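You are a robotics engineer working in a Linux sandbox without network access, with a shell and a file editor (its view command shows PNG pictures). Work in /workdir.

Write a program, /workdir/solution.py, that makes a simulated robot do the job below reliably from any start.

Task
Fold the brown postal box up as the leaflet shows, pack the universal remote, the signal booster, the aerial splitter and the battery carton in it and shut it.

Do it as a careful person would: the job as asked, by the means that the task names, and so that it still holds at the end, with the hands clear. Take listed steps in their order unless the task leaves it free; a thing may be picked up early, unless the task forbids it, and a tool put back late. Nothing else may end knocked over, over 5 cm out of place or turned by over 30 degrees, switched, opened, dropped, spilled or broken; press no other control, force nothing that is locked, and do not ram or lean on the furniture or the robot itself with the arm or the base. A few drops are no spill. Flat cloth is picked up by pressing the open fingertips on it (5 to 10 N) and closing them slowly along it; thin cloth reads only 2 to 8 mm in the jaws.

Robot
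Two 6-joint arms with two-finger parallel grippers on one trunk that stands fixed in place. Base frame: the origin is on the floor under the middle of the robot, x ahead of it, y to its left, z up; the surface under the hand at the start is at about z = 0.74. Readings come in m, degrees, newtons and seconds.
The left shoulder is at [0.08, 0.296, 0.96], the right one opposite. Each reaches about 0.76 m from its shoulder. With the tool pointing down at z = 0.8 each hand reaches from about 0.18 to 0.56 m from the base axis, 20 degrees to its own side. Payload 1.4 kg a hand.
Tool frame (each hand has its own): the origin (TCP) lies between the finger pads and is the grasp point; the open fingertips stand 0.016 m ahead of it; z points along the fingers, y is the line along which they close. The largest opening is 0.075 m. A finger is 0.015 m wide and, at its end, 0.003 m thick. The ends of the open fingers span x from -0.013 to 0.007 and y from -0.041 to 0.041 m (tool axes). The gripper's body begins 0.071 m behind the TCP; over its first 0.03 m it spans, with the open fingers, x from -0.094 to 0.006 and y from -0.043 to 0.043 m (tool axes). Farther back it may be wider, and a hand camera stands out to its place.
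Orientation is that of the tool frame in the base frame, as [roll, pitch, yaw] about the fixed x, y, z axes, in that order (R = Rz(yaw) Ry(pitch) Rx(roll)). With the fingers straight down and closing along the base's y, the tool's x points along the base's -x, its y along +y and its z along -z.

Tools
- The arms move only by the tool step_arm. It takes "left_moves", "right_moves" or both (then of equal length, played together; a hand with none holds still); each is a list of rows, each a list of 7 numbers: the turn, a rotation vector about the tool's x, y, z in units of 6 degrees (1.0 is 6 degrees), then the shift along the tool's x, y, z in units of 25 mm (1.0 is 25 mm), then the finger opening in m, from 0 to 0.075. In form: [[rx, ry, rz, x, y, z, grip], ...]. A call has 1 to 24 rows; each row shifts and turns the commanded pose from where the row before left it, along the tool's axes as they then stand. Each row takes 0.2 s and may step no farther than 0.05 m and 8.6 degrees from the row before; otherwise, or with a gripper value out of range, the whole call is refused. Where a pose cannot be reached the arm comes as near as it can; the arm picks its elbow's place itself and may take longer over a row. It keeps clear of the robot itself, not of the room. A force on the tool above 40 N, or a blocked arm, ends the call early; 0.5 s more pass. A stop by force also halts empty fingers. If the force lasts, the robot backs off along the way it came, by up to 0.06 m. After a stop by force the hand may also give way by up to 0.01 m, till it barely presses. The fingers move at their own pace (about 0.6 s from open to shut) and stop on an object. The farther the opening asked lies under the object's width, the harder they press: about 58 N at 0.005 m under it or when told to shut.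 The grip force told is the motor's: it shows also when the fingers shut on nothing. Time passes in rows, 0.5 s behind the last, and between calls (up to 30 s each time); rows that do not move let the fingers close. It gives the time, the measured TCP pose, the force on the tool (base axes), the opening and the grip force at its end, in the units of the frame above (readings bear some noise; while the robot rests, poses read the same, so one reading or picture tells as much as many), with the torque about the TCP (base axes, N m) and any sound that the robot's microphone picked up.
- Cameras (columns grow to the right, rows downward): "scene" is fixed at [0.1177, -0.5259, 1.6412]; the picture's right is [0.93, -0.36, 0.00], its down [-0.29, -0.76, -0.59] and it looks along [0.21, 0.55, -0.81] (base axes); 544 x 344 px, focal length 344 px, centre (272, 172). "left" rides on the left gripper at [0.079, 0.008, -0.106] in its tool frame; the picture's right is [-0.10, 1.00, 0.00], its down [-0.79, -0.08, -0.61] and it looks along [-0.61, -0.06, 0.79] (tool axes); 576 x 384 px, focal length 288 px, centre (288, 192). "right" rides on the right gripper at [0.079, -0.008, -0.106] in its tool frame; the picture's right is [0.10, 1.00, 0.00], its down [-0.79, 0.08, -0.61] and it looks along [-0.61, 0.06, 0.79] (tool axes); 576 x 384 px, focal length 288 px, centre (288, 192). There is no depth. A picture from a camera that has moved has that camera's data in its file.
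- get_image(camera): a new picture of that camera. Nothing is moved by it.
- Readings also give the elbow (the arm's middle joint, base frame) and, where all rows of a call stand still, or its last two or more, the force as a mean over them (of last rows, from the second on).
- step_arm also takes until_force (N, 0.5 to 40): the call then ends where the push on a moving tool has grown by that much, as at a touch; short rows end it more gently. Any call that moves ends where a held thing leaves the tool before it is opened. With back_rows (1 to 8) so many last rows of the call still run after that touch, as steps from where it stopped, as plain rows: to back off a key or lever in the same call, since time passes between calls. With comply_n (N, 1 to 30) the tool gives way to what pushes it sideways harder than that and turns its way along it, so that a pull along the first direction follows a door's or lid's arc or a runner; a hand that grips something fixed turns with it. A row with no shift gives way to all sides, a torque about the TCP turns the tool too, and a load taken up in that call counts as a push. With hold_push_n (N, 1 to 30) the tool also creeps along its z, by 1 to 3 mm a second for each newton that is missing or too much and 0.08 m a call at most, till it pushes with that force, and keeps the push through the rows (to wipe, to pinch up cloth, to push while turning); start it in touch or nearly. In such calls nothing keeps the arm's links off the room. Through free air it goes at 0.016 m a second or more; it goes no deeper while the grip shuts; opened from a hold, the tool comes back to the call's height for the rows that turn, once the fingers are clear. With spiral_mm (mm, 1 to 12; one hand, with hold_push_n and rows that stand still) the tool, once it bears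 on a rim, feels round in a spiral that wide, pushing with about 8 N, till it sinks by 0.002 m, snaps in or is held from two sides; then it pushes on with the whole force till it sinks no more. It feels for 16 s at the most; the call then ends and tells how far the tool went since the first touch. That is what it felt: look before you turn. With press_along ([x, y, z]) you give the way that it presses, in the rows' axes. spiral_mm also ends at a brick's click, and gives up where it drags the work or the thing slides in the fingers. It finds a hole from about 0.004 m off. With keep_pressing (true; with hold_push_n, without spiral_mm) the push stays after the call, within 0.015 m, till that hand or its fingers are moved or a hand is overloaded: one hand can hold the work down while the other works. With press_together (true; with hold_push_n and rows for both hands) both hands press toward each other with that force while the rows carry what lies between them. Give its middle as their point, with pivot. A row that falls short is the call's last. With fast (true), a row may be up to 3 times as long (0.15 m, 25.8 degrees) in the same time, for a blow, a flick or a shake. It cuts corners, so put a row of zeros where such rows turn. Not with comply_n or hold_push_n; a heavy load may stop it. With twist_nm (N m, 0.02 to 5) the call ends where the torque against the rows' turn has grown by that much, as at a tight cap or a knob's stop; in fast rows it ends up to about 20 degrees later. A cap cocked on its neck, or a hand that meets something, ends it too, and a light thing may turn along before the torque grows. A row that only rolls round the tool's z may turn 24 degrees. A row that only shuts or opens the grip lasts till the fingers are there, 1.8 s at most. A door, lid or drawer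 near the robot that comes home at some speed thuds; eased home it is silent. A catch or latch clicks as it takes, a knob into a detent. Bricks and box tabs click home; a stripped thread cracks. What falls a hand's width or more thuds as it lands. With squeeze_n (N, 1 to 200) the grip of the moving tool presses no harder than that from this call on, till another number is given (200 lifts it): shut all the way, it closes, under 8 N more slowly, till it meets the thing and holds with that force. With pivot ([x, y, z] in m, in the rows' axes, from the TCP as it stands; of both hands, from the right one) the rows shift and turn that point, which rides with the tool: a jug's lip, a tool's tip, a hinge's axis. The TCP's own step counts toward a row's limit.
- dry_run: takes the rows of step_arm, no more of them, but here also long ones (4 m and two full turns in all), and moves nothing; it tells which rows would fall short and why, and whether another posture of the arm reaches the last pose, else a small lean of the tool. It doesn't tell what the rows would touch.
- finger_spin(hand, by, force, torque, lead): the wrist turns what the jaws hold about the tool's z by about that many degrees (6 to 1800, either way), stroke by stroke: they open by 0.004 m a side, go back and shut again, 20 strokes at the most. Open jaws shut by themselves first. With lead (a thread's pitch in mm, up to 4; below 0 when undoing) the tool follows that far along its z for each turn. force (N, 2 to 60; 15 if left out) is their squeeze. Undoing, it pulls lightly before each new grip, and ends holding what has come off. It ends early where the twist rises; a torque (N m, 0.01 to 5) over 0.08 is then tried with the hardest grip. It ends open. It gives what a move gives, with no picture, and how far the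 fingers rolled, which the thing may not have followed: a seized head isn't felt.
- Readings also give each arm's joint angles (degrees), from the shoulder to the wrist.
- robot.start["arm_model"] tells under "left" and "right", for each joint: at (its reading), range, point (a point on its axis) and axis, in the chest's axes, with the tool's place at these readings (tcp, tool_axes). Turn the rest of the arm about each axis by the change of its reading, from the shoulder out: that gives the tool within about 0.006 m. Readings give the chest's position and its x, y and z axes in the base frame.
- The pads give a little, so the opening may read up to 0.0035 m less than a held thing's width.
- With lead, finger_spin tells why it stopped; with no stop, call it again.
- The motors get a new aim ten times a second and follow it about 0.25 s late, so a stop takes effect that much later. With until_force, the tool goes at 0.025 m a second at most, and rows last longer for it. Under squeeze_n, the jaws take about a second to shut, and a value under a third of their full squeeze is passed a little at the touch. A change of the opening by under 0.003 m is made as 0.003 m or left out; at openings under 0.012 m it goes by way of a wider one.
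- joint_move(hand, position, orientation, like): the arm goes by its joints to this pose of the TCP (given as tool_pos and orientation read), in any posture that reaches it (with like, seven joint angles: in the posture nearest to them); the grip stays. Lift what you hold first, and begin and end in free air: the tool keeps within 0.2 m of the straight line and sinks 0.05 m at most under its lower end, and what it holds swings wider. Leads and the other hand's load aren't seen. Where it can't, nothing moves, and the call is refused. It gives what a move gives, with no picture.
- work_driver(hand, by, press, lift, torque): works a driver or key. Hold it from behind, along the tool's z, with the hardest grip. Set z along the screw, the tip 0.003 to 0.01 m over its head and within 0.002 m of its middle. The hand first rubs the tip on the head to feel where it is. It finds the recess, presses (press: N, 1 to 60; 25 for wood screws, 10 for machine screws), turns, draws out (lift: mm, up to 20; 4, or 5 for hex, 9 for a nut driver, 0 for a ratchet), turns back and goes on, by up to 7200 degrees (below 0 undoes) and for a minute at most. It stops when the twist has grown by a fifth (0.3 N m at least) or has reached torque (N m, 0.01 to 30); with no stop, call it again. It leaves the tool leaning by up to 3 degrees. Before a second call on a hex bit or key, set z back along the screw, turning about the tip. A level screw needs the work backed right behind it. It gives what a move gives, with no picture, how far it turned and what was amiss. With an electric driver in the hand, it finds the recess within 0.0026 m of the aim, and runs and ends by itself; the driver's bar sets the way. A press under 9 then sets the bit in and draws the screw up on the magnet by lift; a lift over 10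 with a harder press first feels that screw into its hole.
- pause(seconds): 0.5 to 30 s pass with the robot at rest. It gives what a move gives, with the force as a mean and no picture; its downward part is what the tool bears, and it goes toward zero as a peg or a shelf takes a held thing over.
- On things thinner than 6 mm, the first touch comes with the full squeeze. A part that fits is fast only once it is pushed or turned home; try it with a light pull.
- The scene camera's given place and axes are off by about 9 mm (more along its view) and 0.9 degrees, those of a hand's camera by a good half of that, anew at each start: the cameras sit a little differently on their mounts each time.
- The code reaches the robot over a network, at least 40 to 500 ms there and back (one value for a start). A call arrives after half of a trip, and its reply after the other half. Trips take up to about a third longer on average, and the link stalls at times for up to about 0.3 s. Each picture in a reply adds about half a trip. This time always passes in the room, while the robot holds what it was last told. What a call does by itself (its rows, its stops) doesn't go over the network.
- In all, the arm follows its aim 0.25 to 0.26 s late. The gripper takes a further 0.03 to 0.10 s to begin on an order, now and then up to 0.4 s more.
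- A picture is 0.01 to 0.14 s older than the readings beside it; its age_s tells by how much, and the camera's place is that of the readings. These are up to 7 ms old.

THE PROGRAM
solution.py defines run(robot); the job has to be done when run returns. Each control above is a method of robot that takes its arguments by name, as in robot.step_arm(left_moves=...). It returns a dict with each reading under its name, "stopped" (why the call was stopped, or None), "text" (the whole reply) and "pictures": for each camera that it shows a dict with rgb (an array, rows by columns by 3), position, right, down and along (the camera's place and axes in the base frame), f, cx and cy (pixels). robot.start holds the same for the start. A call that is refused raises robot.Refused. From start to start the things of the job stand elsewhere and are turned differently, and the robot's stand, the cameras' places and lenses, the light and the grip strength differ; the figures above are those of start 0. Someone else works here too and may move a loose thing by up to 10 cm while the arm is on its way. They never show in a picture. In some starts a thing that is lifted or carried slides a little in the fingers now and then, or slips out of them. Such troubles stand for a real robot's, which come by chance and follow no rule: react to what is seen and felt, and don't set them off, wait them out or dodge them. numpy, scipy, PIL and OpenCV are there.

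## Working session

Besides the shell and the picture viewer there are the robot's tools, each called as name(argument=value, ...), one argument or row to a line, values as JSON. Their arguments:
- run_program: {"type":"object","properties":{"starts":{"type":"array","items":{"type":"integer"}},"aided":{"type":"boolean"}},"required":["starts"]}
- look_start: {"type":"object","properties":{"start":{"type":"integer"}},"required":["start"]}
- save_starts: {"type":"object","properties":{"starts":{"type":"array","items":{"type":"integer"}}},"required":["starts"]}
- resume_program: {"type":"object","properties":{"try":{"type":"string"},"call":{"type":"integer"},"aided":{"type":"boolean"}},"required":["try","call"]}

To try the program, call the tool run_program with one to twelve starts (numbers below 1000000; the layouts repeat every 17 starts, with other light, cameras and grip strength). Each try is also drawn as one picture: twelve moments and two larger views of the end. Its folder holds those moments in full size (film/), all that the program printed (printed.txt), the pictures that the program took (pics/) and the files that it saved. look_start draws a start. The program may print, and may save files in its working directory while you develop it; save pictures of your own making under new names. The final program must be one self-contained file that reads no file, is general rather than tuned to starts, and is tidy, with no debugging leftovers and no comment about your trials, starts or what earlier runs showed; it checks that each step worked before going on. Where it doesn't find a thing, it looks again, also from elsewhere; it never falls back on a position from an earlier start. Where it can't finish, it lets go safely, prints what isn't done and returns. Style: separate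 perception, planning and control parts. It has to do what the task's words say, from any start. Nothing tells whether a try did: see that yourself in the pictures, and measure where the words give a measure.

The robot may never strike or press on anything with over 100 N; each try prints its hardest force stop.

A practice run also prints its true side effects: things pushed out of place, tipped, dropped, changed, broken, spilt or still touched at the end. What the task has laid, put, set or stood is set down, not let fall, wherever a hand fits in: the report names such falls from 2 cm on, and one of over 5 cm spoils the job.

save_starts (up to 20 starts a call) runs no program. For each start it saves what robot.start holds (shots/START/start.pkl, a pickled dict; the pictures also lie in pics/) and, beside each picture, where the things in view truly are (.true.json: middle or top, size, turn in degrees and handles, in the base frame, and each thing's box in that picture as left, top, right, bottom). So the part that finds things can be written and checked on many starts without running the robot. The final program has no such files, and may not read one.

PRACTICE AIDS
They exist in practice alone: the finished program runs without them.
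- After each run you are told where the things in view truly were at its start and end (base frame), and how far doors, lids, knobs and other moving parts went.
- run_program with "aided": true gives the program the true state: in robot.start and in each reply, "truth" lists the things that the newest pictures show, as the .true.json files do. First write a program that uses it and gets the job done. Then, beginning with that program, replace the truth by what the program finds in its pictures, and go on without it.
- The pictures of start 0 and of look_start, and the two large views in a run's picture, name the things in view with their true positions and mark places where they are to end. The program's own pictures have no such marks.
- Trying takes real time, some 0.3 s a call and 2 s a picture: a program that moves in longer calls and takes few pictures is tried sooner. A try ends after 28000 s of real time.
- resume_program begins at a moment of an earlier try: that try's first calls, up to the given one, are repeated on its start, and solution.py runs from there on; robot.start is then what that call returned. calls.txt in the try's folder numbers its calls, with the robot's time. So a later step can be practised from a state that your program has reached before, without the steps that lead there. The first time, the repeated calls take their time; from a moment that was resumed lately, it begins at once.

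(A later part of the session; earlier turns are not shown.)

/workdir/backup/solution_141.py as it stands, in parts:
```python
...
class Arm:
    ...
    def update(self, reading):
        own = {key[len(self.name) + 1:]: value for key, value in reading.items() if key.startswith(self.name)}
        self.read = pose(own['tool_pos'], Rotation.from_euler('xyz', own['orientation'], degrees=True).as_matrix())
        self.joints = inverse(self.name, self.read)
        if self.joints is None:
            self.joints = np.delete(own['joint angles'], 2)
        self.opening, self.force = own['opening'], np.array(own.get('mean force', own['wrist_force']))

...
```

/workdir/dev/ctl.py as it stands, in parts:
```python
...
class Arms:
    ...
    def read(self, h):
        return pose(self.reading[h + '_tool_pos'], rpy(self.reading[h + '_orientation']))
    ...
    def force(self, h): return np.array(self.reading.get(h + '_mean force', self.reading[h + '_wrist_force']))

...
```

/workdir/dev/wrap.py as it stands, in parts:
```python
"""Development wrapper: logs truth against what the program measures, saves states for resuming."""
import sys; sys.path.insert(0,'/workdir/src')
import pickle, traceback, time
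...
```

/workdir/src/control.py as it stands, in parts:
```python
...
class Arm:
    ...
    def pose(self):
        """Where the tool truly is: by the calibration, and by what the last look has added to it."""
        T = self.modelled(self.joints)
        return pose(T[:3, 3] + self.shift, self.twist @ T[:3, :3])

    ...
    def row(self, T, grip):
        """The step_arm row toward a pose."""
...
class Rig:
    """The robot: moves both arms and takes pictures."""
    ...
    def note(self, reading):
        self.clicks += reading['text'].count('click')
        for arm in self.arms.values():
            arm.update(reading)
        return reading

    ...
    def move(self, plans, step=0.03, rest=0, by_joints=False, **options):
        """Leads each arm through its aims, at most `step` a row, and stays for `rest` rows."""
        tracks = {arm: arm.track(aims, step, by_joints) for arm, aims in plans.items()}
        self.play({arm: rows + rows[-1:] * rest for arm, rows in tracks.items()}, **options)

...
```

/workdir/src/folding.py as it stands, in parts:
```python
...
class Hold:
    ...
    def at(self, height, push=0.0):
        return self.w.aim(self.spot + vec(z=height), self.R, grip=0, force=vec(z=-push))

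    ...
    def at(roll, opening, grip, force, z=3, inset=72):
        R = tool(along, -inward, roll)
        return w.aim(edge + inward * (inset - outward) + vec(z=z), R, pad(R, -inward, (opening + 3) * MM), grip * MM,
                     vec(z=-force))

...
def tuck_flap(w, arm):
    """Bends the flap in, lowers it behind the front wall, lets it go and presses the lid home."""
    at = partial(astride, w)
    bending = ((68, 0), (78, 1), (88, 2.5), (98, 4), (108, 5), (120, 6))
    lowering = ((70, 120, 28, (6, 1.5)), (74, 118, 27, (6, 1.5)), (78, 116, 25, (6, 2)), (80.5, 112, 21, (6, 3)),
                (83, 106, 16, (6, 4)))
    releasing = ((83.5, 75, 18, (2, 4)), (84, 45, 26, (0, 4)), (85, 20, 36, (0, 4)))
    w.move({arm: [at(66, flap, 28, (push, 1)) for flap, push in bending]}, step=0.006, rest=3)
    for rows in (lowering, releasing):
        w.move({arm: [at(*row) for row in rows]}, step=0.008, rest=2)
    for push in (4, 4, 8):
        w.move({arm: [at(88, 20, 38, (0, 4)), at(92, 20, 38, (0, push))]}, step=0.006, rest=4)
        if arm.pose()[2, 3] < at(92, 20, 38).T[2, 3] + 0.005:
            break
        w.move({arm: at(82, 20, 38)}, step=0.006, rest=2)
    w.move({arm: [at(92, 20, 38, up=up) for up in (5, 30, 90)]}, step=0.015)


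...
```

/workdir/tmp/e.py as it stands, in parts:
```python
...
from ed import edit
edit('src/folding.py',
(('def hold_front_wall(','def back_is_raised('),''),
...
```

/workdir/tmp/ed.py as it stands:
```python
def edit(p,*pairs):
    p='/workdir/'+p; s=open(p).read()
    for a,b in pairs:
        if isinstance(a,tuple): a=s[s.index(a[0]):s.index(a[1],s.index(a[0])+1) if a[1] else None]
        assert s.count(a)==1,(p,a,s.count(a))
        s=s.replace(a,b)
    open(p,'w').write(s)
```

View /workdir/tmp/v.png

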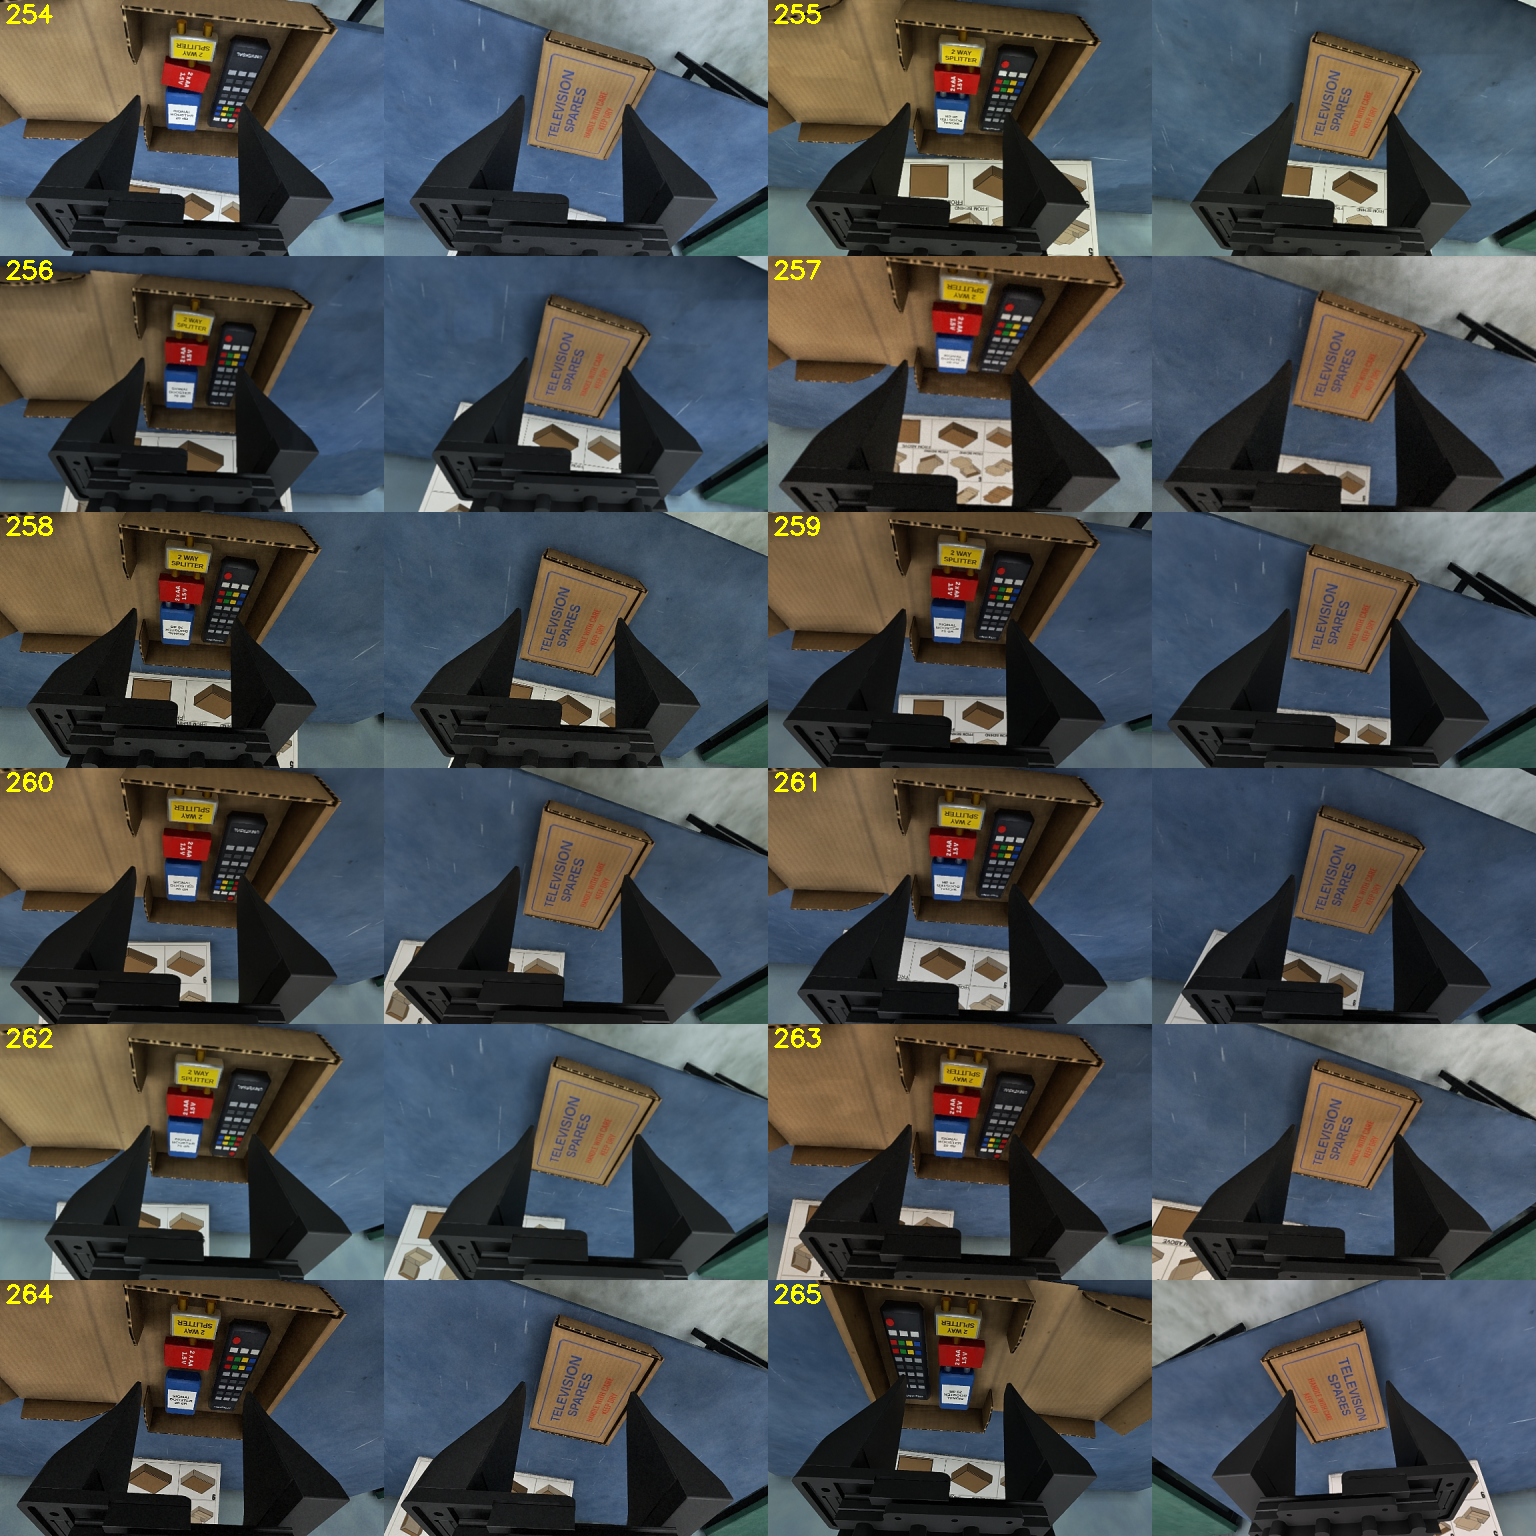

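View /workdir/runs/141_start254/film.png

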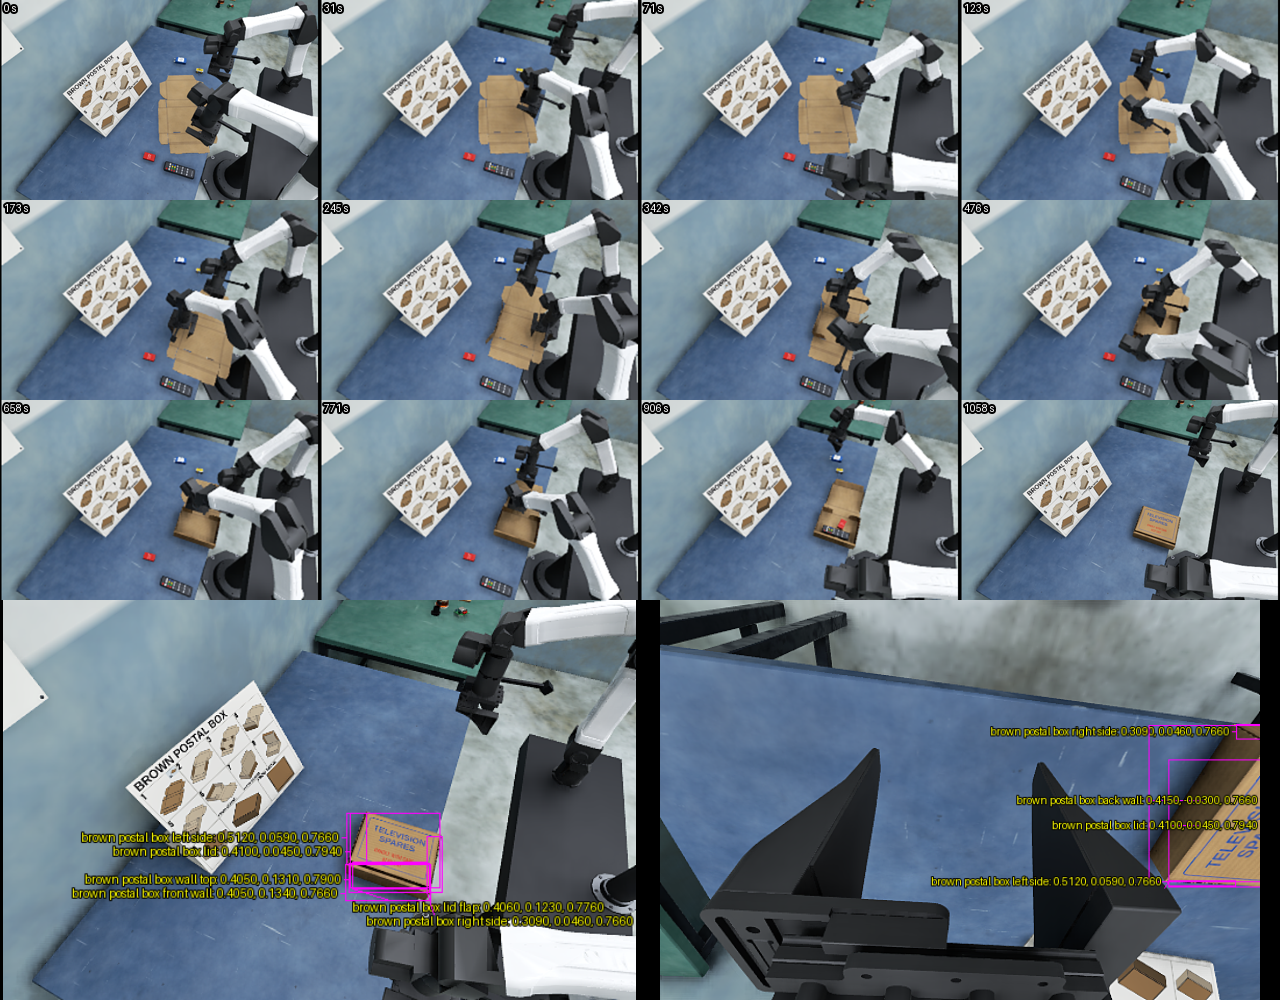

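```bash
cd /workdir; for s in 254 261 255; do echo == $s; tail -32 runs/141_start$s/calls.txt | awk '{printf "%s:%s:%s  ",$1,$2,substr($4,1,4)}'; echo; done; echo; tmp/lg 140_start101 | tail -24; grep -n "def under_wing" -A10 src/planning.py; grep -n "def slot" -A8 src/planning.py;  grep -n "def in_box" -A10 src/planning.py; cat dev/peek.py
```

```text
== 254
503:982.8:step  504:983.2:get_  505:986.5:step  506:989.7:step  507:993.0:step  508:994.6:step  509:998.1:step  510:1003.9:step  511:1005.6:step  512:1008.7:step  513:1009.1:get_  514:1013.8:step  515:1016.7:step  516:1017.1:get_  517:1020.8:step  518:1023.6:step  519:1026.9:step  520:1028.4:step  521:1030.9:step  522:1033.4:step  523:1035.9:step  524:1038.9:step  525:1040.0:step  526:1042.3:step  527:1043.4:join  528:1044.5:step  529:1046.8:step  530:1048.0:join  531:1051.4:step  532:1052.0:get_  533:1055.3:step  534:1058.2:step  
== 261
487:855.6:step  488:855.8:get_  489:858.8:step  490:861.7:step  491:865.2:step  492:867.0:step  493:870.5:step  494:876.1:step  495:877.6:step  496:880.5:step  497:880.7:get_  498:884.9:step  499:887.6:step  500:887.8:get_  501:891.2:step  502:893.9:step  503:896.9:step  504:898.4:step  505:900.7:step  506:903.0:step  507:905.1:step  508:907.8:step  509:908.8:step  510:910.9:step  511:911.8:join  512:912.7:step  513:914.8:step  514:915.7:join  515:919.1:step  516:919.2:get_  517:922.3:step  518:925.0:step  
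== 255
518:899.1:step  519:899.3:get_  520:902.4:step  521:905.3:step  522:908.8:step  523:910.5:step  524:913.8:step  525:919.4:step  526:920.7:step  527:923.6:step  528:923.8:get_  529:927.9:step  530:930.6:step  531:930.8:get_  532:934.1:step  533:936.8:step  534:940.0:step  535:941.1:step  536:943.4:step  537:945.7:step  538:948.0:step  539:950.7:step  540:951.5:step  541:953.6:step  542:954.5:join  543:955.4:step  544:957.5:step  545:958.4:join  546:961.6:step  547:961.8:get_  548:964.7:step  549:967.4:step  

 [508] t833 shut_lid/swing_lid 15 r p[ 319. -192.5 85.6] F[-0. -0. 2.] o40.0 
 [509] LOOK r sup 144 ag 21 shift [ 1.2 0.3 -1.6] dbox [1.8 2.2] boxerr [2.1 0.5] -0.6 | true wing+=94 flap=64 
 [510] t836 shut_lid/swing_lid 7 r p[ 317.5 -194.1 36.2] F[-1. 1. 1.] o2.0 G53 
 [511] t839 shut_lid/swing_lid 11 r p[ 306.4 -118. 130.1] F[-2. -3. 2.] o2.0 G53 
 [512] t842 shut_lid/swing_lid 10 r p[ 315.8 -175.2 78.6] F[ 3. 1. -1.] o40.0 
 [513] t844 shut_lid/swing_lid 4 r p[ 321.3 -172.5 169.2] F[ 0. 0. -2.] o40.0 
 [514] t847 shut_lid/sweep_lid 13 r p[ 424.1 -284.5 151.4] F[-2. 0. 0.] o0.0 
 [515] t852 shut_lid/sweep_lid 24 r p[401.8 -21.6 146.1] F[-2. -3. 1.] o0.0 
 [516] t854 shut_lid/sweep_lid 4 r p[398.4 17.6 118.3] F[-5. -4. 2.] o0.0 
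 [517] t856 shut_lid 11 l p[394.3 163.8 180.3] F[ 0. 1. -2.] o49.9 
 [518] LOOK l sup 182 ag 5 shift [-0.6 -0.8 0.5] dbox [-1.5 -1.1] boxerr [0.6 0.4] -1.1 | true lid=52 flap=64 back=90 wing+=91 wing-=98 
 [519] t861 shut_lid/steady_lid 16 l p[397.5 118.1 119.9] F[ 5. -2. 1.] o47.6 
 [520] t863 shut_lid/back_box 10 r p[407.9 -69.5 42.3] F[-4. -2. 1.] o0.0 
 [521] LOOK r sup 129 ag 0 shift [ 0.1 -0.5 0.2] dbox [ 0.1 -1.5] boxerr [ 0.7 -1.1] -0.8 | true flap=64 back=90 lid=64 
 [522] t866 shut_lid/back_box 12 r p[405.4 -36. 16.6] F[ 1. -2. 22.] o0.0 
 [523] t870 shut_lid/tuck_flap 10 l p[401.2 107.7 116.9] F[-0. 3. 2.] o27.5 
 [524] t873 shut_lid/tuck_flap 11 l p[399.8 114.5 80.6] F[-1. 1. -0.] o24.9 G4 
 [525] t875 shut_lid/tuck_flap 8 l p[400.1 132. 79.4] F[-4. 0. 1.] o56.0 
 [526] t877 shut_lid/tuck_flap 8 l p[395.2 140.8 60.2] F[-0. 0. 2.] o56.0 
 [527] t879 shut_lid/tuck_flap 8 l p[400.9 137. 145.9] F[ 0. 1. -2.] o56.0 
 [528] t882 shut_lid 10 r p[ 417.2 -102.3 124.1] F[ 0. 1. -2.] o0.0 
 [533] t891 check_lid/look_over 13 r p[301.9 14.2 219.9] F[-4. -5. -2.] o75.1 
 [534] LOOK r sup 325 ag 3 shift [-0.1 -0.1 -0.9] dbox [-0.7 -3. ] boxerr [0.3 0.9] -0.2 | true wing+=91 lid=93 back=88 flap=86 
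== [536] t896 18 shutting the lid: box(409,37,-90) wing+=91 lid=93 flap=86 back=88 wing-=96 mote[ -0.6 -31. 12. ]/0 rton[18.5 29.1 11. ]/0 ster[-46.5 30.5 14. ]/1 tter[57
178:def under_wing(w, name):
179-    """Whether a packed thing reaches to where a wing of the lid comes down."""
180-    return abs(apply(inv(w.box), w.places[name][:3, 3])[0]) + THINGS[name].size[0] / 2 > 94.5 * MM
181-
182-
183-def packing_tilts(w, name):
184-    """The tilts at which the hand fits between the walls and stays clear of the robot."""
185-    place = slot(w, name, 0, THINGS[name].nudge)
186-    return [tilt for tilt in TILTS
187-            if 5 <= tilt <= 25 and clearance(TRUNK, hand_points(Grasp(None, 0, 0, tilt, 0).at(place), 0)) > 0.006]
188-
162:def slot(w, name, turn, aside=0.0):
163-    """The thing's place in the box, turned so that the tool's x points toward the robot there."""
164-    x, y = THINGS[name].slot
165-    return pose(apply(w.box, vec(x + aside, y, CARD) * MM), rot(EZ, heading(w.box[:, 0]) - turn))
166-
167-
168-def on_card(w, place):
169-    return clearance(card_solids(w.box, w.folds), place[:3, 3]) < 0.004
170-
172:def in_box(w, name, place):
173-    """Whether the thing lies between the walls."""
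174-    corners = apply(inv(w.box) @ place, THINGS[name].seen)[:, :2] / MM
175-    return bool(((corners > (-100, -75)) & (corners < (100, 83))).all())
176-
177-
178-def under_wing(w, name):
179-    """Whether a packed thing reaches to where a wing of the lid comes down."""
180-    return abs(apply(inv(w.box), w.places[name][:3, 3])[0]) + THINGS[name].size[0] / 2 > 94.5 * MM
181-
182-
import numpy as np
def run(robot):
    s=robot.start
    for h in('left','right'): print(h,[s[h+'_'+k] for k in('tool_pos','orientation','wrist_force','opening','grasp_force')])
    T={}
    for c in('right','left','scene'): T.update({t['name'][17:]:t.get('now',t.get('centre')) for t in robot.get_image(camera=c)['truth'] if 'postal' in t['name']})
    print(T)
```

```bash
cd /workdir; cat > solution.py <<'EOF'
import numpy as np
def run(robot):
    s=robot.start
    print(s['stopped'])
    for h in('left','right'): print(h,[s[h+'_'+k] for k in('tool_pos','orientation','wrist_force','opening','grasp_force')])
    T={}
    for c in('right','left','scene'): T.update({t['name'].replace('brown postal box ',''):(t.get('now'),t.get('centre'),t.get('yaw')) for t in robot.get_image(camera=c)['truth']})
    for k,v in T.items(): print(k,v)
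EOF
```

```text
(no output)
```

resume_program(
  try="141_start254",
  call=522,
  aided=true,
)

```text
start 254: the program ran to its end; ended at 1035 s after 3 calls; force stops 0; side effects: wj box lid is still touched; picture: runs/142_start254/film.png
truly, at the start (base frame, m): brown postal box middle [0.477, 0.02, 0.741], turned -155.0 degrees; universal remote middle [0.419, 0.284, 0.749], turned -83.0 degrees; brown postal box inside top [0.478, 0.018, 0.743], turned -155.0 degrees; signal booster middle [0.662, -0.392, 0.751], turned 103.0 degrees; aerial splitter middle [0.515, -0.357, 0.748], turned -169.0 degrees; battery carton middle [0.57, 0.285, 0.748], turned -81.0 degrees; brown postal box inner wall middle [0.408, 0.166, 0.741], turned to -0.0 degrees (shut 90.0, open 0.0); brown postal box right back ear middle [0.408, -0.13, 0.741], turned to 0.0 degrees (shut 90.0, open 0.0); brown postal box wall top middle [0.42, 0.141, 0.741], turned to -0.0 degrees (shut 90.0, open 0.0); brown postal box front wall middle [0.431, 0.116, 0.741], turned to -0.0 degrees (shut 90.0, open 0.0); brown postal box right front ear middle [0.317, 0.063, 0.741], turned to -0.0 degrees (shut 90.0, open 0.0); brown postal box right lid wing middle [0.462, -0.22, 0.741], turned to 0.0 degrees (shut 90.0, open 0.0); brown postal box right side middle [0.363, -0.034, 0.741], turned to 0.0 degrees (shut 90.0, open 0.0); brown postal box back wall middle [0.523, -0.076, 0.741], turned to -0.0 degrees (shut 90.0, open 0.0); brown postal box left front ear middle [0.545, 0.171, 0.741], turned to -0.0 degrees (shut 90.0, open 0.0); brown postal box lid middle [0.566, -0.167, 0.741], turned to 0.0 degrees (shut 90.0, open 0.0)
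truly, at the end (base frame, m): brown postal box wall top middle [0.405, 0.131, 0.79], turned to 91.5 degrees (shut 90.0, open 0.0); brown postal box back wall middle [0.415, -0.029, 0.766], turned to 89.9 degrees (shut 90.0, open 0.0); brown postal box lid flap middle [0.406, 0.124, 0.768], turned to 89.3 degrees (shut 90.0, open 0.0); brown postal box front wall middle [0.405, 0.134, 0.766], turned to 89.4 degrees (shut 90.0, open 0.0); brown postal box inner wall middle [0.405, 0.127, 0.766], turned to 87.7 degrees (shut 90.0, open 0.0); brown postal box lid middle [0.41, 0.048, 0.789], turned to 90.9 degrees (shut 90.0, open 0.0); brown postal box left side middle [0.512, 0.059, 0.766], turned to 89.5 degrees (shut 90.0, open 0.0)
truly, parts that move: brown postal box inner wall turns from 90 (shut) to 0 (open) degrees: -0 at the start, -0 to 109.9 on the way, 87.7 at the end; brown postal box right back ear turns from 90 (shut) to 0 (open) degrees: 0 at the start, -68.3 to 161.2 on the way, 89.7 at the end; brown postal box wall top turns from 90 (shut) to 0 (open) degrees: -0 at the start, -0 to 98 on the way, 91.5 at the end; brown postal box front wall turns from 90 (shut) to 0 (open) degrees: -0 at the start, -0.1 to 90.6 on the way, 89.4 at the end; brown postal box right front ear turns from 90 (shut) to 0 (open) degrees: -0 at the start, -68.3 to 159.8 on the way, 89.6 at the end; brown postal box right lid wing turns from 90 (shut) to 0 (open) degrees: 0 at the start, 0 to 169.6 on the way, 91.7 at the end; brown postal box right side turns from 90 (shut) to 0 (open) degrees: 0 at the start, 0 to 157.8 on the way, 90.2 at the end; brown postal box back wall turns from 90 (shut) to 0 (open) degrees: -0 at the start, -0 to 90.6 on the way, 89.9 at the end
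None
left [[0.4037, 0.1385, 0.8004], [-168.2, -5.7, -172.3], [0.5, 0.3, 2.0], 0.0585, 0.1]
right [[0.4122, -0.0348, 0.7558], [155.9, 0.6, -177.8], [1.2, -2.0, 24.4], 0.0, 39.5]
brown postal box (None, [0.41, 0.053, 0.741], -176.0)
universal remote (None, [0.408, 0.085, 0.752], -88.0)
inside (None, None, -176.0)
signal booster (None, [0.456, 0.026, 0.754], 94.0)
aerial splitter (None, [0.356, 0.026, 0.751], -87.0)
battery carton (None, [0.395, 0.022, 0.751], -6.0)
wall top (91.5, [0.405, 0.131, 0.79], None)
back wall (89.9, [0.415, -0.029, 0.766], None)
lid flap (89.3, [0.406, 0.124, 0.768], None)
front wall (89.4, [0.405, 0.134, 0.766], None)
inner wall (87.7, [0.405, 0.127, 0.766], None)
right back ear (89.7, [0.341, -0.03, 0.766], None)
left back ear (89.6, [0.489, -0.021, 0.766], None)
right front ear (89.6, [0.333, 0.127, 0.766], None)
left front ear (89.6, [0.478, 0.135, 0.766], None)
lid (90.9, [0.41, 0.048, 0.789], None)
left lid wing (97.5, [0.505, 0.056, 0.771], None)
left side (89.5, [0.512, 0.059, 0.766], None)
```

```bash
cd /workdir; cat > solution.py <<'EOF'
import sys; sys.path.insert(0,'/workdir/src')
from job import *
def run(robot):
    w=Rig(robot); L,Rr=w.arms['left'],w.arms['right']
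    def peek(tag):
        T={}
        for c in('right','scene'): T.update({t['name'].replace('brown postal box ',''):t for t in robot.get_image(camera=c)['truth']})
        print(tag,{k:T[k].get('now') for k in('back wall','lid','lid flap') if k in T},'flap z',T.get('lid flap',{}).get('centre'),L.force.round(1))
    def rel(arm,d,n=3,rest=1):
        R=arm.read[:3,:3]; row=[0,0,0,*(R.T@np.array(d)/n/.025).tolist(),arm.opening if arm.opening>.002 else 0]
        w.note(robot.step_arm(**{arm.name+'_moves':[row]*n+[[0]*6+row[-1:]]*rest}))
    peek('start')
    rel(Rr,(0,0,.045)); rel(Rr,(0,-.05,.05)); peek('back hand gone, front holds')
    w.note(robot.pause(seconds=2)); 
    rel(L,(0,0,.03)); peek('front hand up')
    for k in range(2): w.note(robot.pause(seconds=30)); peek('30 s')
EOF
```

```text
(no output)
```

resume_program(
  try="141_start254",
  call=522,
  aided=true,
)

```text
start 254: the program crashed; ended at 1034 s after 0 calls; force stops 0; side effects: wj box lid is still touched; picture: runs/143_start254/film.png
truly, at the start (base frame, m): brown postal box middle [0.477, 0.02, 0.741], turned -155.0 degrees; universal remote middle [0.419, 0.284, 0.749], turned -83.0 degrees; brown postal box inside top [0.478, 0.018, 0.743], turned -155.0 degrees; signal booster middle [0.662, -0.392, 0.751], turned 103.0 degrees; aerial splitter middle [0.515, -0.357, 0.748], turned -169.0 degrees; battery carton middle [0.57, 0.285, 0.748], turned -81.0 degrees; brown postal box inner wall middle [0.408, 0.166, 0.741], turned to -0.0 degrees (shut 90.0, open 0.0); brown postal box right back ear middle [0.408, -0.13, 0.741], turned to 0.0 degrees (shut 90.0, open 0.0); brown postal box wall top middle [0.42, 0.141, 0.741], turned to -0.0 degrees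 (shut 90.0, open 0.0); brown postal box front wall middle [0.431, 0.116, 0.741], turned to -0.0 degrees (shut 90.0, open 0.0); brown postal box right front ear middle [0.317, 0.063, 0.741], turned to -0.0 degrees (shut 90.0, open 0.0); brown postal box right lid wing middle [0.462, -0.22, 0.741], turned to 0.0 degrees (shut 90.0, open 0.0); brown postal box right side middle [0.363, -0.034, 0.741], turned to 0.0 degrees (shut 90.0, open 0.0); brown postal box back wall middle [0.523, -0.076, 0.741], turned to -0.0 degrees (shut 90.0, open 0.0); brown postal box left front ear middle [0.545, 0.171, 0.741], turned to -0.0 degrees (shut 90.0, open 0.0); brown postal box lid middle [0.566, -0.167, 0.741], turned to 0.0 degrees (shut 90.0, open 0.0)
truly, at the end (base frame, m): brown postal box wall top middle [0.405, 0.131, 0.79], turned to 91.5 degrees (shut 90.0, open 0.0); brown postal box back wall middle [0.415, -0.029, 0.766], turned to 90.1 degrees (shut 90.0, open 0.0); brown postal box lid flap middle [0.406, 0.124, 0.768], turned to 89.5 degrees (shut 90.0, open 0.0); brown postal box front wall middle [0.405, 0.134, 0.766], turned to 89.4 degrees (shut 90.0, open 0.0); brown postal box inner wall middle [0.405, 0.127, 0.766], turned to 87.7 degrees (shut 90.0, open 0.0); brown postal box lid middle [0.41, 0.048, 0.789], turned to 90.7 degrees (shut 90.0, open 0.0); brown postal box left side middle [0.512, 0.059, 0.766], turned to 89.5 degrees (shut 90.0, open 0.0)
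truly, parts that move: brown postal box inner wall turns from 90 (shut) to 0 (open) degrees: -0 at the start, -0 to 87.7 on the way, 87.7 at the end; brown postal box right back ear turns from 90 (shut) to 0 (open) degrees: 0 at the start, 0 to 0 on the way, 0 at the end; brown postal box wall top turns from 90 (shut) to 0 (open) degrees: -0 at the start, -0 to 91.5 on the way, 91.5 at the end; brown postal box front wall turns from 90 (shut) to 0 (open) degrees: -0 at the start, -0 to 89.4 on the way, 89.4 at the end; brown postal box right front ear turns from 90 (shut) to 0 (open) degrees: -0 at the start, -0 to -0 on the way, -0 at the end; brown postal box right lid wing turns from 90 (shut) to 0 (open) degrees: 0 at the start, 0 to 0 on the way, 0 at the end; brown postal box right side turns from 90 (shut) to 0 (open) degrees: 0 at the start, 0 to 90.2 on the way, 90.2 at the end; brown postal box back wall turns from 90 (shut) to 0 (open) degrees: -0 at the start, -0 to 90.1 on the way, 90.1 at the end
Traceback (most recent call last):
  File "solution.py", line 4, in run
    w=Rig(robot); L,Rr=w.arms['left'],w.arms['right']
  File "/workdir/src/control.py", line 97, in __init__
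    self.arms = {name: Arm(name, robot.start) for name in SIDE}
                       ~~~^^^^^^^^^^^^^^^^^^^
  File "/workdir/src/control.py", line 26, in __init__
    self.given_mount = self.mount = inv(self.read) @ Shot(name, start['pictures'][name]).camera
                                                                ~~~~~~~~~~~~~~~~~^^^^^^
KeyError: 'left'
```

```bash
cd /workdir; cat > dev/raw.py <<'EOF'
import numpy as np
from scipy.spatial.transform import Rotation
class Raw:
    def __init__(s,robot): s.r=robot; s.last=robot.start
    def peek(s,tag,keys=('back wall','lid','lid flap'),cams=('right','scene')):
        T={}
        for c in cams: T.update({t['name'].replace('brown postal box ',''):t for t in s.r.get_image(camera=c)['truth']})
        print(tag,{k:T[k].get('now') for k in keys if k in T},'flap z',T.get('lid flap',{}).get('centre',[0]*3)[2],s.last['left_wrist_force'],s.last['left_tool_pos'])
    def rel(s,h,d,n=3,rest=1):
        R=Rotation.from_euler('xyz',s.last[h+'_orientation'],degrees=True).as_matrix(); o=s.last[h+'_opening']; o=min(o,.075) if o>.002 else 0
        s.last=s.r.step_arm(**{h+'_moves':[[0,0,0,*(R.T@np.array(d)/n/.025).tolist(),o]]*n+[[0]*6+[o]]*rest})
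    def pause(s,t): s.last=s.r.pause(seconds=t)
EOF
cat > solution.py <<'EOF'
import sys; sys.path.insert(0,'/workdir/dev')
from raw import Raw
def run(robot):
    w=Raw(robot)
    w.peek('start')
    w.rel('right',(0,0,.045)); w.rel('right',(0,-.05,.05)); w.peek('back hand gone, front holds')
    w.pause(2)
    w.rel('left',(0,0,.03)); w.peek('front hand up')
    for k in range(2): w.pause(30); w.peek('30 s')
    w.rel('left',(0,0,-.037),6,20); w.peek('pressed again')
    w.rel('left',(0,0,.037)); w.peek('up')
    w.pause(30); w.peek('30 s')
EOF
```

```text
(no output)
```

resume_program(
  try="141_start254",
  call=522,
  aided=true,
)

```text
start 254: the program crashed; ended at 1109 s after 17 calls; force stops 0; side effects: none; picture: runs/144_start254/film.png
truly, at the start (base frame, m): brown postal box middle [0.477, 0.02, 0.741], turned -155.0 degrees; universal remote middle [0.419, 0.284, 0.749], turned -83.0 degrees; brown postal box inside top [0.478, 0.018, 0.743], turned -155.0 degrees; signal booster middle [0.662, -0.392, 0.751], turned 103.0 degrees; aerial splitter middle [0.515, -0.357, 0.748], turned -169.0 degrees; battery carton middle [0.57, 0.285, 0.748], turned -81.0 degrees; brown postal box inner wall middle [0.408, 0.166, 0.741], turned to -0.0 degrees (shut 90.0, open 0.0); brown postal box right back ear middle [0.408, -0.13, 0.741], turned to 0.0 degrees (shut 90.0, open 0.0); brown postal box wall top middle [0.42, 0.141, 0.741], turned to -0.0 degrees (shut 90.0, open 0.0); brown postal box front wall middle [0.431, 0.116, 0.741], turned to -0.0 degrees (shut 90.0, open 0.0); brown postal box right front ear middle [0.317, 0.063, 0.741], turned to -0.0 degrees (shut 90.0, open 0.0); brown postal box right lid wing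 middle [0.462, -0.22, 0.741], turned to 0.0 degrees (shut 90.0, open 0.0); brown postal box right side middle [0.363, -0.034, 0.741], turned to 0.0 degrees (shut 90.0, open 0.0); brown postal box back wall middle [0.523, -0.076, 0.741], turned to -0.0 degrees (shut 90.0, open 0.0); brown postal box left front ear middle [0.545, 0.171, 0.741], turned to -0.0 degrees (shut 90.0, open 0.0); brown postal box lid middle [0.566, -0.167, 0.741], turned to 0.0 degrees (shut 90.0, open 0.0)
truly, at the end (base frame, m): brown postal box wall top middle [0.405, 0.131, 0.79], turned to 91.5 degrees (shut 90.0, open 0.0); brown postal box lid flap middle [0.406, 0.123, 0.773], turned to 88.0 degrees (shut 90.0, open 0.0); brown postal box front wall middle [0.405, 0.134, 0.766], turned to 89.4 degrees (shut 90.0, open 0.0); brown postal box inner wall middle [0.405, 0.127, 0.766], turned to 87.7 degrees (shut 90.0, open 0.0); brown postal box back wall middle [0.415, -0.03, 0.766], turned to 87.3 degrees (shut 90.0, open 0.0); brown postal box lid middle [0.41, 0.045, 0.792], turned to 91.5 degrees (shut 90.0, open 0.0); brown postal box right side middle [0.309, 0.046, 0.766], turned to 90.1 degrees (shut 90.0, open 0.0); brown postal box left side middle [0.512, 0.059, 0.766], turned to 89.5 degrees (shut 90.0, open 0.0)
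truly, parts that move: brown postal box inner wall turns from 90 (shut) to 0 (open) degrees: -0 at the start, -0 to 87.7 on the way, 87.7 at the end; brown postal box right back ear turns from 90 (shut) to 0 (open) degrees: 0 at the start, 0 to 0 on the way, 0 at the end; brown postal box wall top turns from 90 (shut) to 0 (open) degrees: -0 at the start, -0 to 91.5 on the way, 91.5 at the end; brown postal box front wall turns from 90 (shut) to 0 (open) degrees: -0 at the start, -0 to 89.4 on the way, 89.4 at the end; brown postal box right front ear turns from 90 (shut) to 0 (open) degrees: -0 at the start, -0 to -0 on the way, -0 at the end; brown postal box right lid wing turns from 90 (shut) to 0 (open) degrees: 0 at the start, 0 to 0 on the way, 0 at the end; brown postal box right side turns from 90 (shut) to 0 (open) degrees: 0 at the start, 0 to 90.2 on the way, 90.1 at the end; brown postal box back wall turns from 90 (shut) to 0 (open) degrees: -0 at the start, -0 to 90.1 on the way, 87.3 at the end
start {'back wall': 90.0, 'lid': 90.8, 'lid flap': 89.4} flap z 0.768 [0.5, 0.3, 2.0] [0.4037, 0.1385, 0.8004]
back hand gone, front holds {'back wall': 89.5, 'lid': 91.5, 'lid flap': 88.7} flap z 0.768 [-1.6, 0.2, 2.1] [0.4037, 0.138, 0.8003]
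front hand up {'back wall': 87.3, 'lid': 91.5, 'lid flap': 88.0} flap z 0.773 [0.0, -0.3, -2.8] [0.4035, 0.1376, 0.8255]
30 s {'back wall': 87.3, 'lid': 91.5, 'lid flap': 88.0} flap z 0.773 [0.1, 0.9, -0.9] [0.4043, 0.1375, 0.8273]
30 s {'back wall': 87.3, 'lid': 91.5, 'lid flap': 88.0} flap z 0.773 [-0.2, 0.2, 0.5] [0.4043, 0.1376, 0.8278]
Traceback (most recent call last):
  File "solution.py", line 10, in run
    w.rel('left',(0,0,-.037),6,20); w.peek('pressed again')
    ~~~~~^^^^^^^^^^^^^^^^^^^^^^^^^
  File "/workdir/dev/raw.py", line 11, in rel
    s.last=s.r.step_arm(**{h+'_moves':[[0,0,0,*(R.T@np.array(d)/n/.025).tolist(),o]]*n+[[0]*6+[o]]*rest})
           ~~~~~~~~~~~~^^^^^^^^^^^^^^^^^^^^^^^^^^^^^^^^^^^^^^^^^^^^^^^^^^^^^^^^^^^^^^^^^^^^^^^^^^^^^^^^^^
Refused: the rows must be a list of 1 to 24 entries
```

```bash
cd /workdir; cat > solution.py <<'EOF'
import sys; sys.path.insert(0,'/workdir/dev')
from raw import Raw
def run(robot):
    w=Raw(robot)
    w.rel('left',(0,0,.03)); w.peek('front hand up')
    w.rel('right',(0,0,.045)); w.rel('right',(0,-.05,.05)); w.peek('back hand gone')
    w.rel('left',(0,0,-.03),6,5); w.peek('pressed again')
    w.rel('left',(0,0,.03)); w.peek('up')
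    w.pause(30); w.peek('30 s')
    w.rel('left',(0,0,-.035),6,10); w.peek('pressed harder')
    w.rel('left',(0,0,.035)); w.peek('up')
    w.pause(30); w.peek('30 s')
EOF
```

```text
(no output)
```

resume_program(
  try="141_start254",
  call=522,
  aided=true,
)

```text
start 254: the program ran to its end; ended at 1120 s after 25 calls; force stops 0; side effects: none; picture: runs/145_start254/film.png
truly, at the start (base frame, m): brown postal box middle [0.477, 0.02, 0.741], turned -155.0 degrees; universal remote middle [0.419, 0.284, 0.749], turned -83.0 degrees; brown postal box inside top [0.478, 0.018, 0.743], turned -155.0 degrees; signal booster middle [0.662, -0.392, 0.751], turned 103.0 degrees; aerial splitter middle [0.515, -0.357, 0.748], turned -169.0 degrees; battery carton middle [0.57, 0.285, 0.748], turned -81.0 degrees; brown postal box inner wall middle [0.408, 0.166, 0.741], turned to -0.0 degrees (shut 90.0, open 0.0); brown postal box right back ear middle [0.408, -0.13, 0.741], turned to 0.0 degrees (shut 90.0, open 0.0); brown postal box wall top middle [0.42, 0.141, 0.741], turned to -0.0 degrees (shut 90.0, open 0.0); brown postal box front wall middle [0.431, 0.116, 0.741], turned to -0.0 degrees (shut 90.0, open 0.0); brown postal box right front ear middle [0.317, 0.063, 0.741], turned to -0.0 degrees (shut 90.0, open 0.0); brown postal box right lid wing middle [0.462, -0.22, 0.741], turned to 0.0 degrees (shut 90.0, open 0.0); brown postal box right side middle [0.363, -0.034, 0.741], turned to 0.0 degrees (shut 90.0, open 0.0); brown postal box back wall middle [0.523, -0.076, 0.741], turned to -0.0 degrees (shut 90.0, open 0.0); brown postal box left front ear middle [0.545, 0.171, 0.741], turned to -0.0 degrees (shut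 90.0, open 0.0); brown postal box lid middle [0.566, -0.167, 0.741], turned to 0.0 degrees (shut 90.0, open 0.0)
truly, at the end (base frame, m): brown postal box wall top middle [0.405, 0.131, 0.79], turned to 91.5 degrees (shut 90.0, open 0.0); brown postal box front wall middle [0.405, 0.134, 0.766], turned to 89.4 degrees (shut 90.0, open 0.0); brown postal box inner wall middle [0.405, 0.127, 0.766], turned to 87.7 degrees (shut 90.0, open 0.0); brown postal box lid flap middle [0.406, 0.123, 0.764], turned to 84.8 degrees (shut 90.0, open 0.0); brown postal box back wall middle [0.415, -0.03, 0.766], turned to 87.6 degrees (shut 90.0, open 0.0); brown postal box lid middle [0.41, 0.046, 0.787], turned to 94.9 degrees (shut 90.0, open 0.0); brown postal box right side middle [0.309, 0.046, 0.766], turned to 90.1 degrees (shut 90.0, open 0.0); brown postal box left side middle [0.511, 0.059, 0.766], turned to 89.7 degrees (shut 90.0, open 0.0)
truly, parts that move: brown postal box inner wall turns from 90 (shut) to 0 (open) degrees: -0 at the start, -0 to 87.7 on the way, 87.7 at the end; brown postal box right back ear turns from 90 (shut) to 0 (open) degrees: 0 at the start, 0 to 0 on the way, 0 at the end; brown postal box wall top turns from 90 (shut) to 0 (open) degrees: -0 at the start, -0 to 91.5 on the way, 91.5 at the end; brown postal box front wall turns from 90 (shut) to 0 (open) degrees: -0 at the start, -0 to 89.4 on the way, 89.4 at the end; brown postal box right front ear turns from 90 (shut) to 0 (open) degrees: -0 at the start, -0 to -0 on the way, -0 at the end; brown postal box right lid wing turns from 90 (shut) to 0 (open) degrees: 0 at the start, 0 to 0 on the way, 0 at the end; brown postal box right side turns from 90 (shut) to 0 (open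) degrees: 0 at the start, 0 to 90.2 on the way, 90.1 at the end; brown postal box back wall turns from 90 (shut) to 0 (open) degrees: -0 at the start, -0 to 90.1 on the way, 87.6 at the end
front hand up {'back wall': 87.3, 'lid': 90.5, 'lid flap': 88.7} flap z 0.776 [0.3, 0.2, -1.7] [0.4043, 0.1384, 0.8249]
back hand gone {'back wall': 87.3, 'lid': 90.5, 'lid flap': 88.7} flap z 0.776 [0.2, -0.7, -1.4] [0.4043, 0.1385, 0.8254]
pressed again {'back wall': 87.5, 'lid': 93.4, 'lid flap': 86.3} flap z 0.768 [-0.5, 0.1, 2.2] [0.4026, 0.1381, 0.8002]
up {'back wall': 87.5, 'lid': 93.5, 'lid flap': 86.2} flap z 0.768 [1.1, 0.7, -2.1] [0.4049, 0.1376, 0.8244]
30 s {'back wall': 87.5, 'lid': 93.5, 'lid flap': 86.2} flap z 0.768 [0.6, -0.8, -1.3] [0.4054, 0.1376, 0.8262]
pressed harder {'back wall': 87.6, 'lid': 94.9, 'lid flap': 84.8} flap z 0.764 [-0.5, 1.0, 5.1] [0.4029, 0.1381, 0.7962]
up {'back wall': 87.6, 'lid': 94.9, 'lid flap': 84.8} flap z 0.764 [0.3, -0.4, -1.3] [0.4038, 0.1376, 0.8246]
30 s {'back wall': 87.6, 'lid': 94.9, 'lid flap': 84.8} flap z 0.764 [0.5, 0.0, -1.5] [0.4042, 0.1371, 0.8264]
```

```bash
cd /workdir; cat > tmp/e146.py <<'EOF'
import sys; sys.path.insert(0,'tmp')
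from ed import edit
edit('src/folding.py',
('''    for push in (4, 4, 8):
        w.move({arm: [at(88, 20, 38, (0, 4)), at(92, 20, 38, (0, push))]}, step=0.006, rest=4)
        if arm.pose()[2, 3] < at(92, 20, 38).T[2, 3] + 0.005:
''','''    for again, push in enumerate((4, 4, 6, 8)):      # after the first press the back wall springs out and lifts the lid
        w.move({arm: [at(88, 20, 38, (0, 4)), at(92, 20, 38, (0, push))]}, step=0.006, rest=4)
        if again and arm.pose()[2, 3] < at(92, 20, 38).T[2, 3] + 0.005:
'''))
EOF
python tmp/e146.py; grep -E "front|feel_wall|let_go|Hold|press|ease" runs/140_start105/log.txt | grep -v GAP | sed -n '/tuck_front/,/== /p' | cut -c1-190 | head -40; awk '$1>=200 && $1<=310 {printf "%s:%.1f:%s  ",$1,$2-p,substr($4,1,3)} {p=$2}' runs/141_start264/calls.txt
```

```text
  [254] t482 fold_front/tuck_front 5  l p[407.7  94.9  54.1] F[-2.  2.  7.] o39.6   
  [255] t485 fold_front/tuck_front 8  l p[405.9  87.8  29.4] F[-4.  2.  6.] o34.5 G2   
  [256] t487 fold_front/tuck_front 6  l p[407.1  95.1  28.4] F[ 4. -2.  5.] o23.2 G11   
  [257] t490 lock_front/feel_wall 8  l p[407.5 101.9  28.6] F[ 2. -2.  4.] o8.5 G42   
  [258] t492 feel_wall/let_go 4  l p[407.2 101.6  28.3] F[-0.  0.  1.] o17.5   
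  [259] t493 feel_wall/let_go 1  l p[407.2 101.6  28.3] F[0. 0. 1.] o17.5   
  [260] t494 fold_front/lock_front 2  l p[407.  100.6  31.4] F[ 0.  0. -2.] o17.5   
  [261] t497 fold_front/lock_front 8  l p[407.7 101.6  32.2] F[-4.  2.  0.] o9.1 G10   
  [262] t500 fold_front/lock_front 11  l p[407.2 101.7  21.9] F[-1.  0. 14.] o9.3 G11 CLICK*2   
  [263] t501 fold_front/lock_front 2  l p[406.9 100.6  24.3] F[-5.  3. -0.] o9.2 G11   
  [264] t503 lock_front/let_go 4  l p[407.5 100.9  25.4] F[-2.  1. -1.] o22.2   
  [265] t504 lock_front/let_go 1  l p[407.6 100.8  25.5] F[ 1.  1. -1.] o22.2   
  [266] t506 fold_front/lock_front 8  l p[406.8 101.2  86.5] F[ 2. -1. -3.] o22.2   
  [267] t509 fold_front/lock_front 8  l p[404.9  96.4  85.5] F[ 3. -2. -0.] o0.0   
  [268] t513 fold_front/lock_front 15  l p[402.6  98.4  65.3] F[ 1. -1. 27.] o0.0   
  [269] t514 fold_front/lock_front 3  l p[405.6  96.1  88.1] F[ 1.  0. -3.] o0.0   
  [270] t515 lock_front/rise 2  l p[408.   94.1 130.3] F[ 0. -1. -2.] o0.0   
  [271] t517 __exit__/ease 6  r p[395.   21.3  28.2] F[ 4.  2. -1.] o0.0   
  [272] t519 fold_front/__exit__ 4  r p[397.6   0.3 116.3] F[ 2.  1. -2.] o0.0   
  [275] t526 fold_front/look_over 10  l p[314.6  39.8 222.2] F[ 4. -3.  1.] o75.0   
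  [276] LOOK l sup 255 ag 1 shift [-0.2  0.4 -0. ] dbox [-4.6 -0.1] boxerr [-3.5 -1.7] 0.2 | true side+=89 fear+=90 rim=91 bear+=89 inner=88 front=89 fear-=90 | off {}
== [278] t531 8 folding and locking the front wall: box(409,29,-93) fear+=90 bear-=89 side+=89 bear+=89 inner=88 front=89 rim=91 side-=89 fear-=90
200:1.4:ste  201:3.2:ste  202:1.4:ste  203:1.4:ste  204:0.0:get  205:1.4:ste  206:0.0:get  207:2.2:ste  208:0.8:ste  209:2.2:ste  210:2.5:ste  211:2.3:ste  212:0.1:get  213:2.3:ste  214:1.4:ste  215:0.1:get  216:1.3:ste  217:0.1:get  218:2.3:ste  219:0.8:ste  220:2.2:ste  221:2.3:ste  222:2.4:ste  223:0.1:get  224:2.8:ste  225:1.4:ste  226:1.2:ste  227:2.4:ste  228:1.6:ste  229:0.1:get  230:3.6:ste  231:2.2:ste  232:1.2:ste  233:0.1:get  234:2.9:ste  235:1.6:ste  236:3.0:ste  237:2.6:ste  238:1.2:ste  239:2.2:ste  240:0.1:get  241:3.6:ste  242:2.5:ste  243:1.6:ste  244:3.3:ste  245:0.8:ste  246:2.1:ste  247:1.3:ste  248:2.2:ste  249:2.0:ste  250:0.8:ste  251:1.0:ste  252:2.8:ste  253:2.8:ste  254:0.9:ste  255:1.6:ste  256:0.8:ste  257:2.2:ste  258:1.6:ste  259:2.1:ste  260:0.8:ste  261:2.8:ste  262:2.0:ste  263:1.8:ste  264:0.7:ste  265:2.9:ste  266:2.0:ste  267:2.2:ste  268:1.4:ste  269:1.2:ste  270:2.3:ste  271:1.6:ste  272:0.8:ste  273:1.8:ste  274:2.0:ste  275:1.5:ste  276:0.8:ste  277:2.2:ste  278:2.2:ste  279:3.4:ste  280:1.2:ste  281:0.9:ste  282:1.8:ste  283:1.4:ste  284:0.8:ste  285:2.4:ste  286:0.8:joi  287:2.6:ste  288:0.7:joi  289:0.1:get  290:1.7:ste  291:2.2:ste  292:1.4:ste  293:1.4:ste  294:0.0:get  295:1.4:ste  296:0.1:get  297:2.2:ste  298:0.9:ste  299:2.7:ste  300:2.7:ste  301:2.2:ste  302:0.1:get  303:3.2:ste  304:2.3:ste  305:1.2:ste  306:2.4:ste  307:1.3:ste  308:0.1:get  309:4.8:ste  310:2.6:ste  
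```

```bash
cd /workdir; cat > solution.py <<'EOF'
import sys; sys.path.insert(0,'/workdir/dev')
from raw import Raw
import numpy as np
K=('front wall','wall top','inner wall')
def run(robot):
    w=Raw(robot); s=robot.start
    for h in('left','right'): print(h,[s[h+'_'+k] for k in('tool_pos','orientation','wrist_force','opening')])
    T={}
    for c in('right','left','scene'): T.update({t['name'].replace('brown postal box ',''):(t.get('now'),t.get('centre'),t.get('yaw')) for t in robot.get_image(camera=c)['truth']})
    for k in K+('brown postal box',): print(k,T.get(k))
    C=('left','right','scene')
    for dy,dz in ((0,-.012),(0,.0),(0,.0)):
        w.rel('left',(0,dy,dz),3,3); w.peek('press',K,C)
        break
    w.rel('left',(0,0,.035)); w.peek('up',K,C)
EOF
```

```text
(no output)
```

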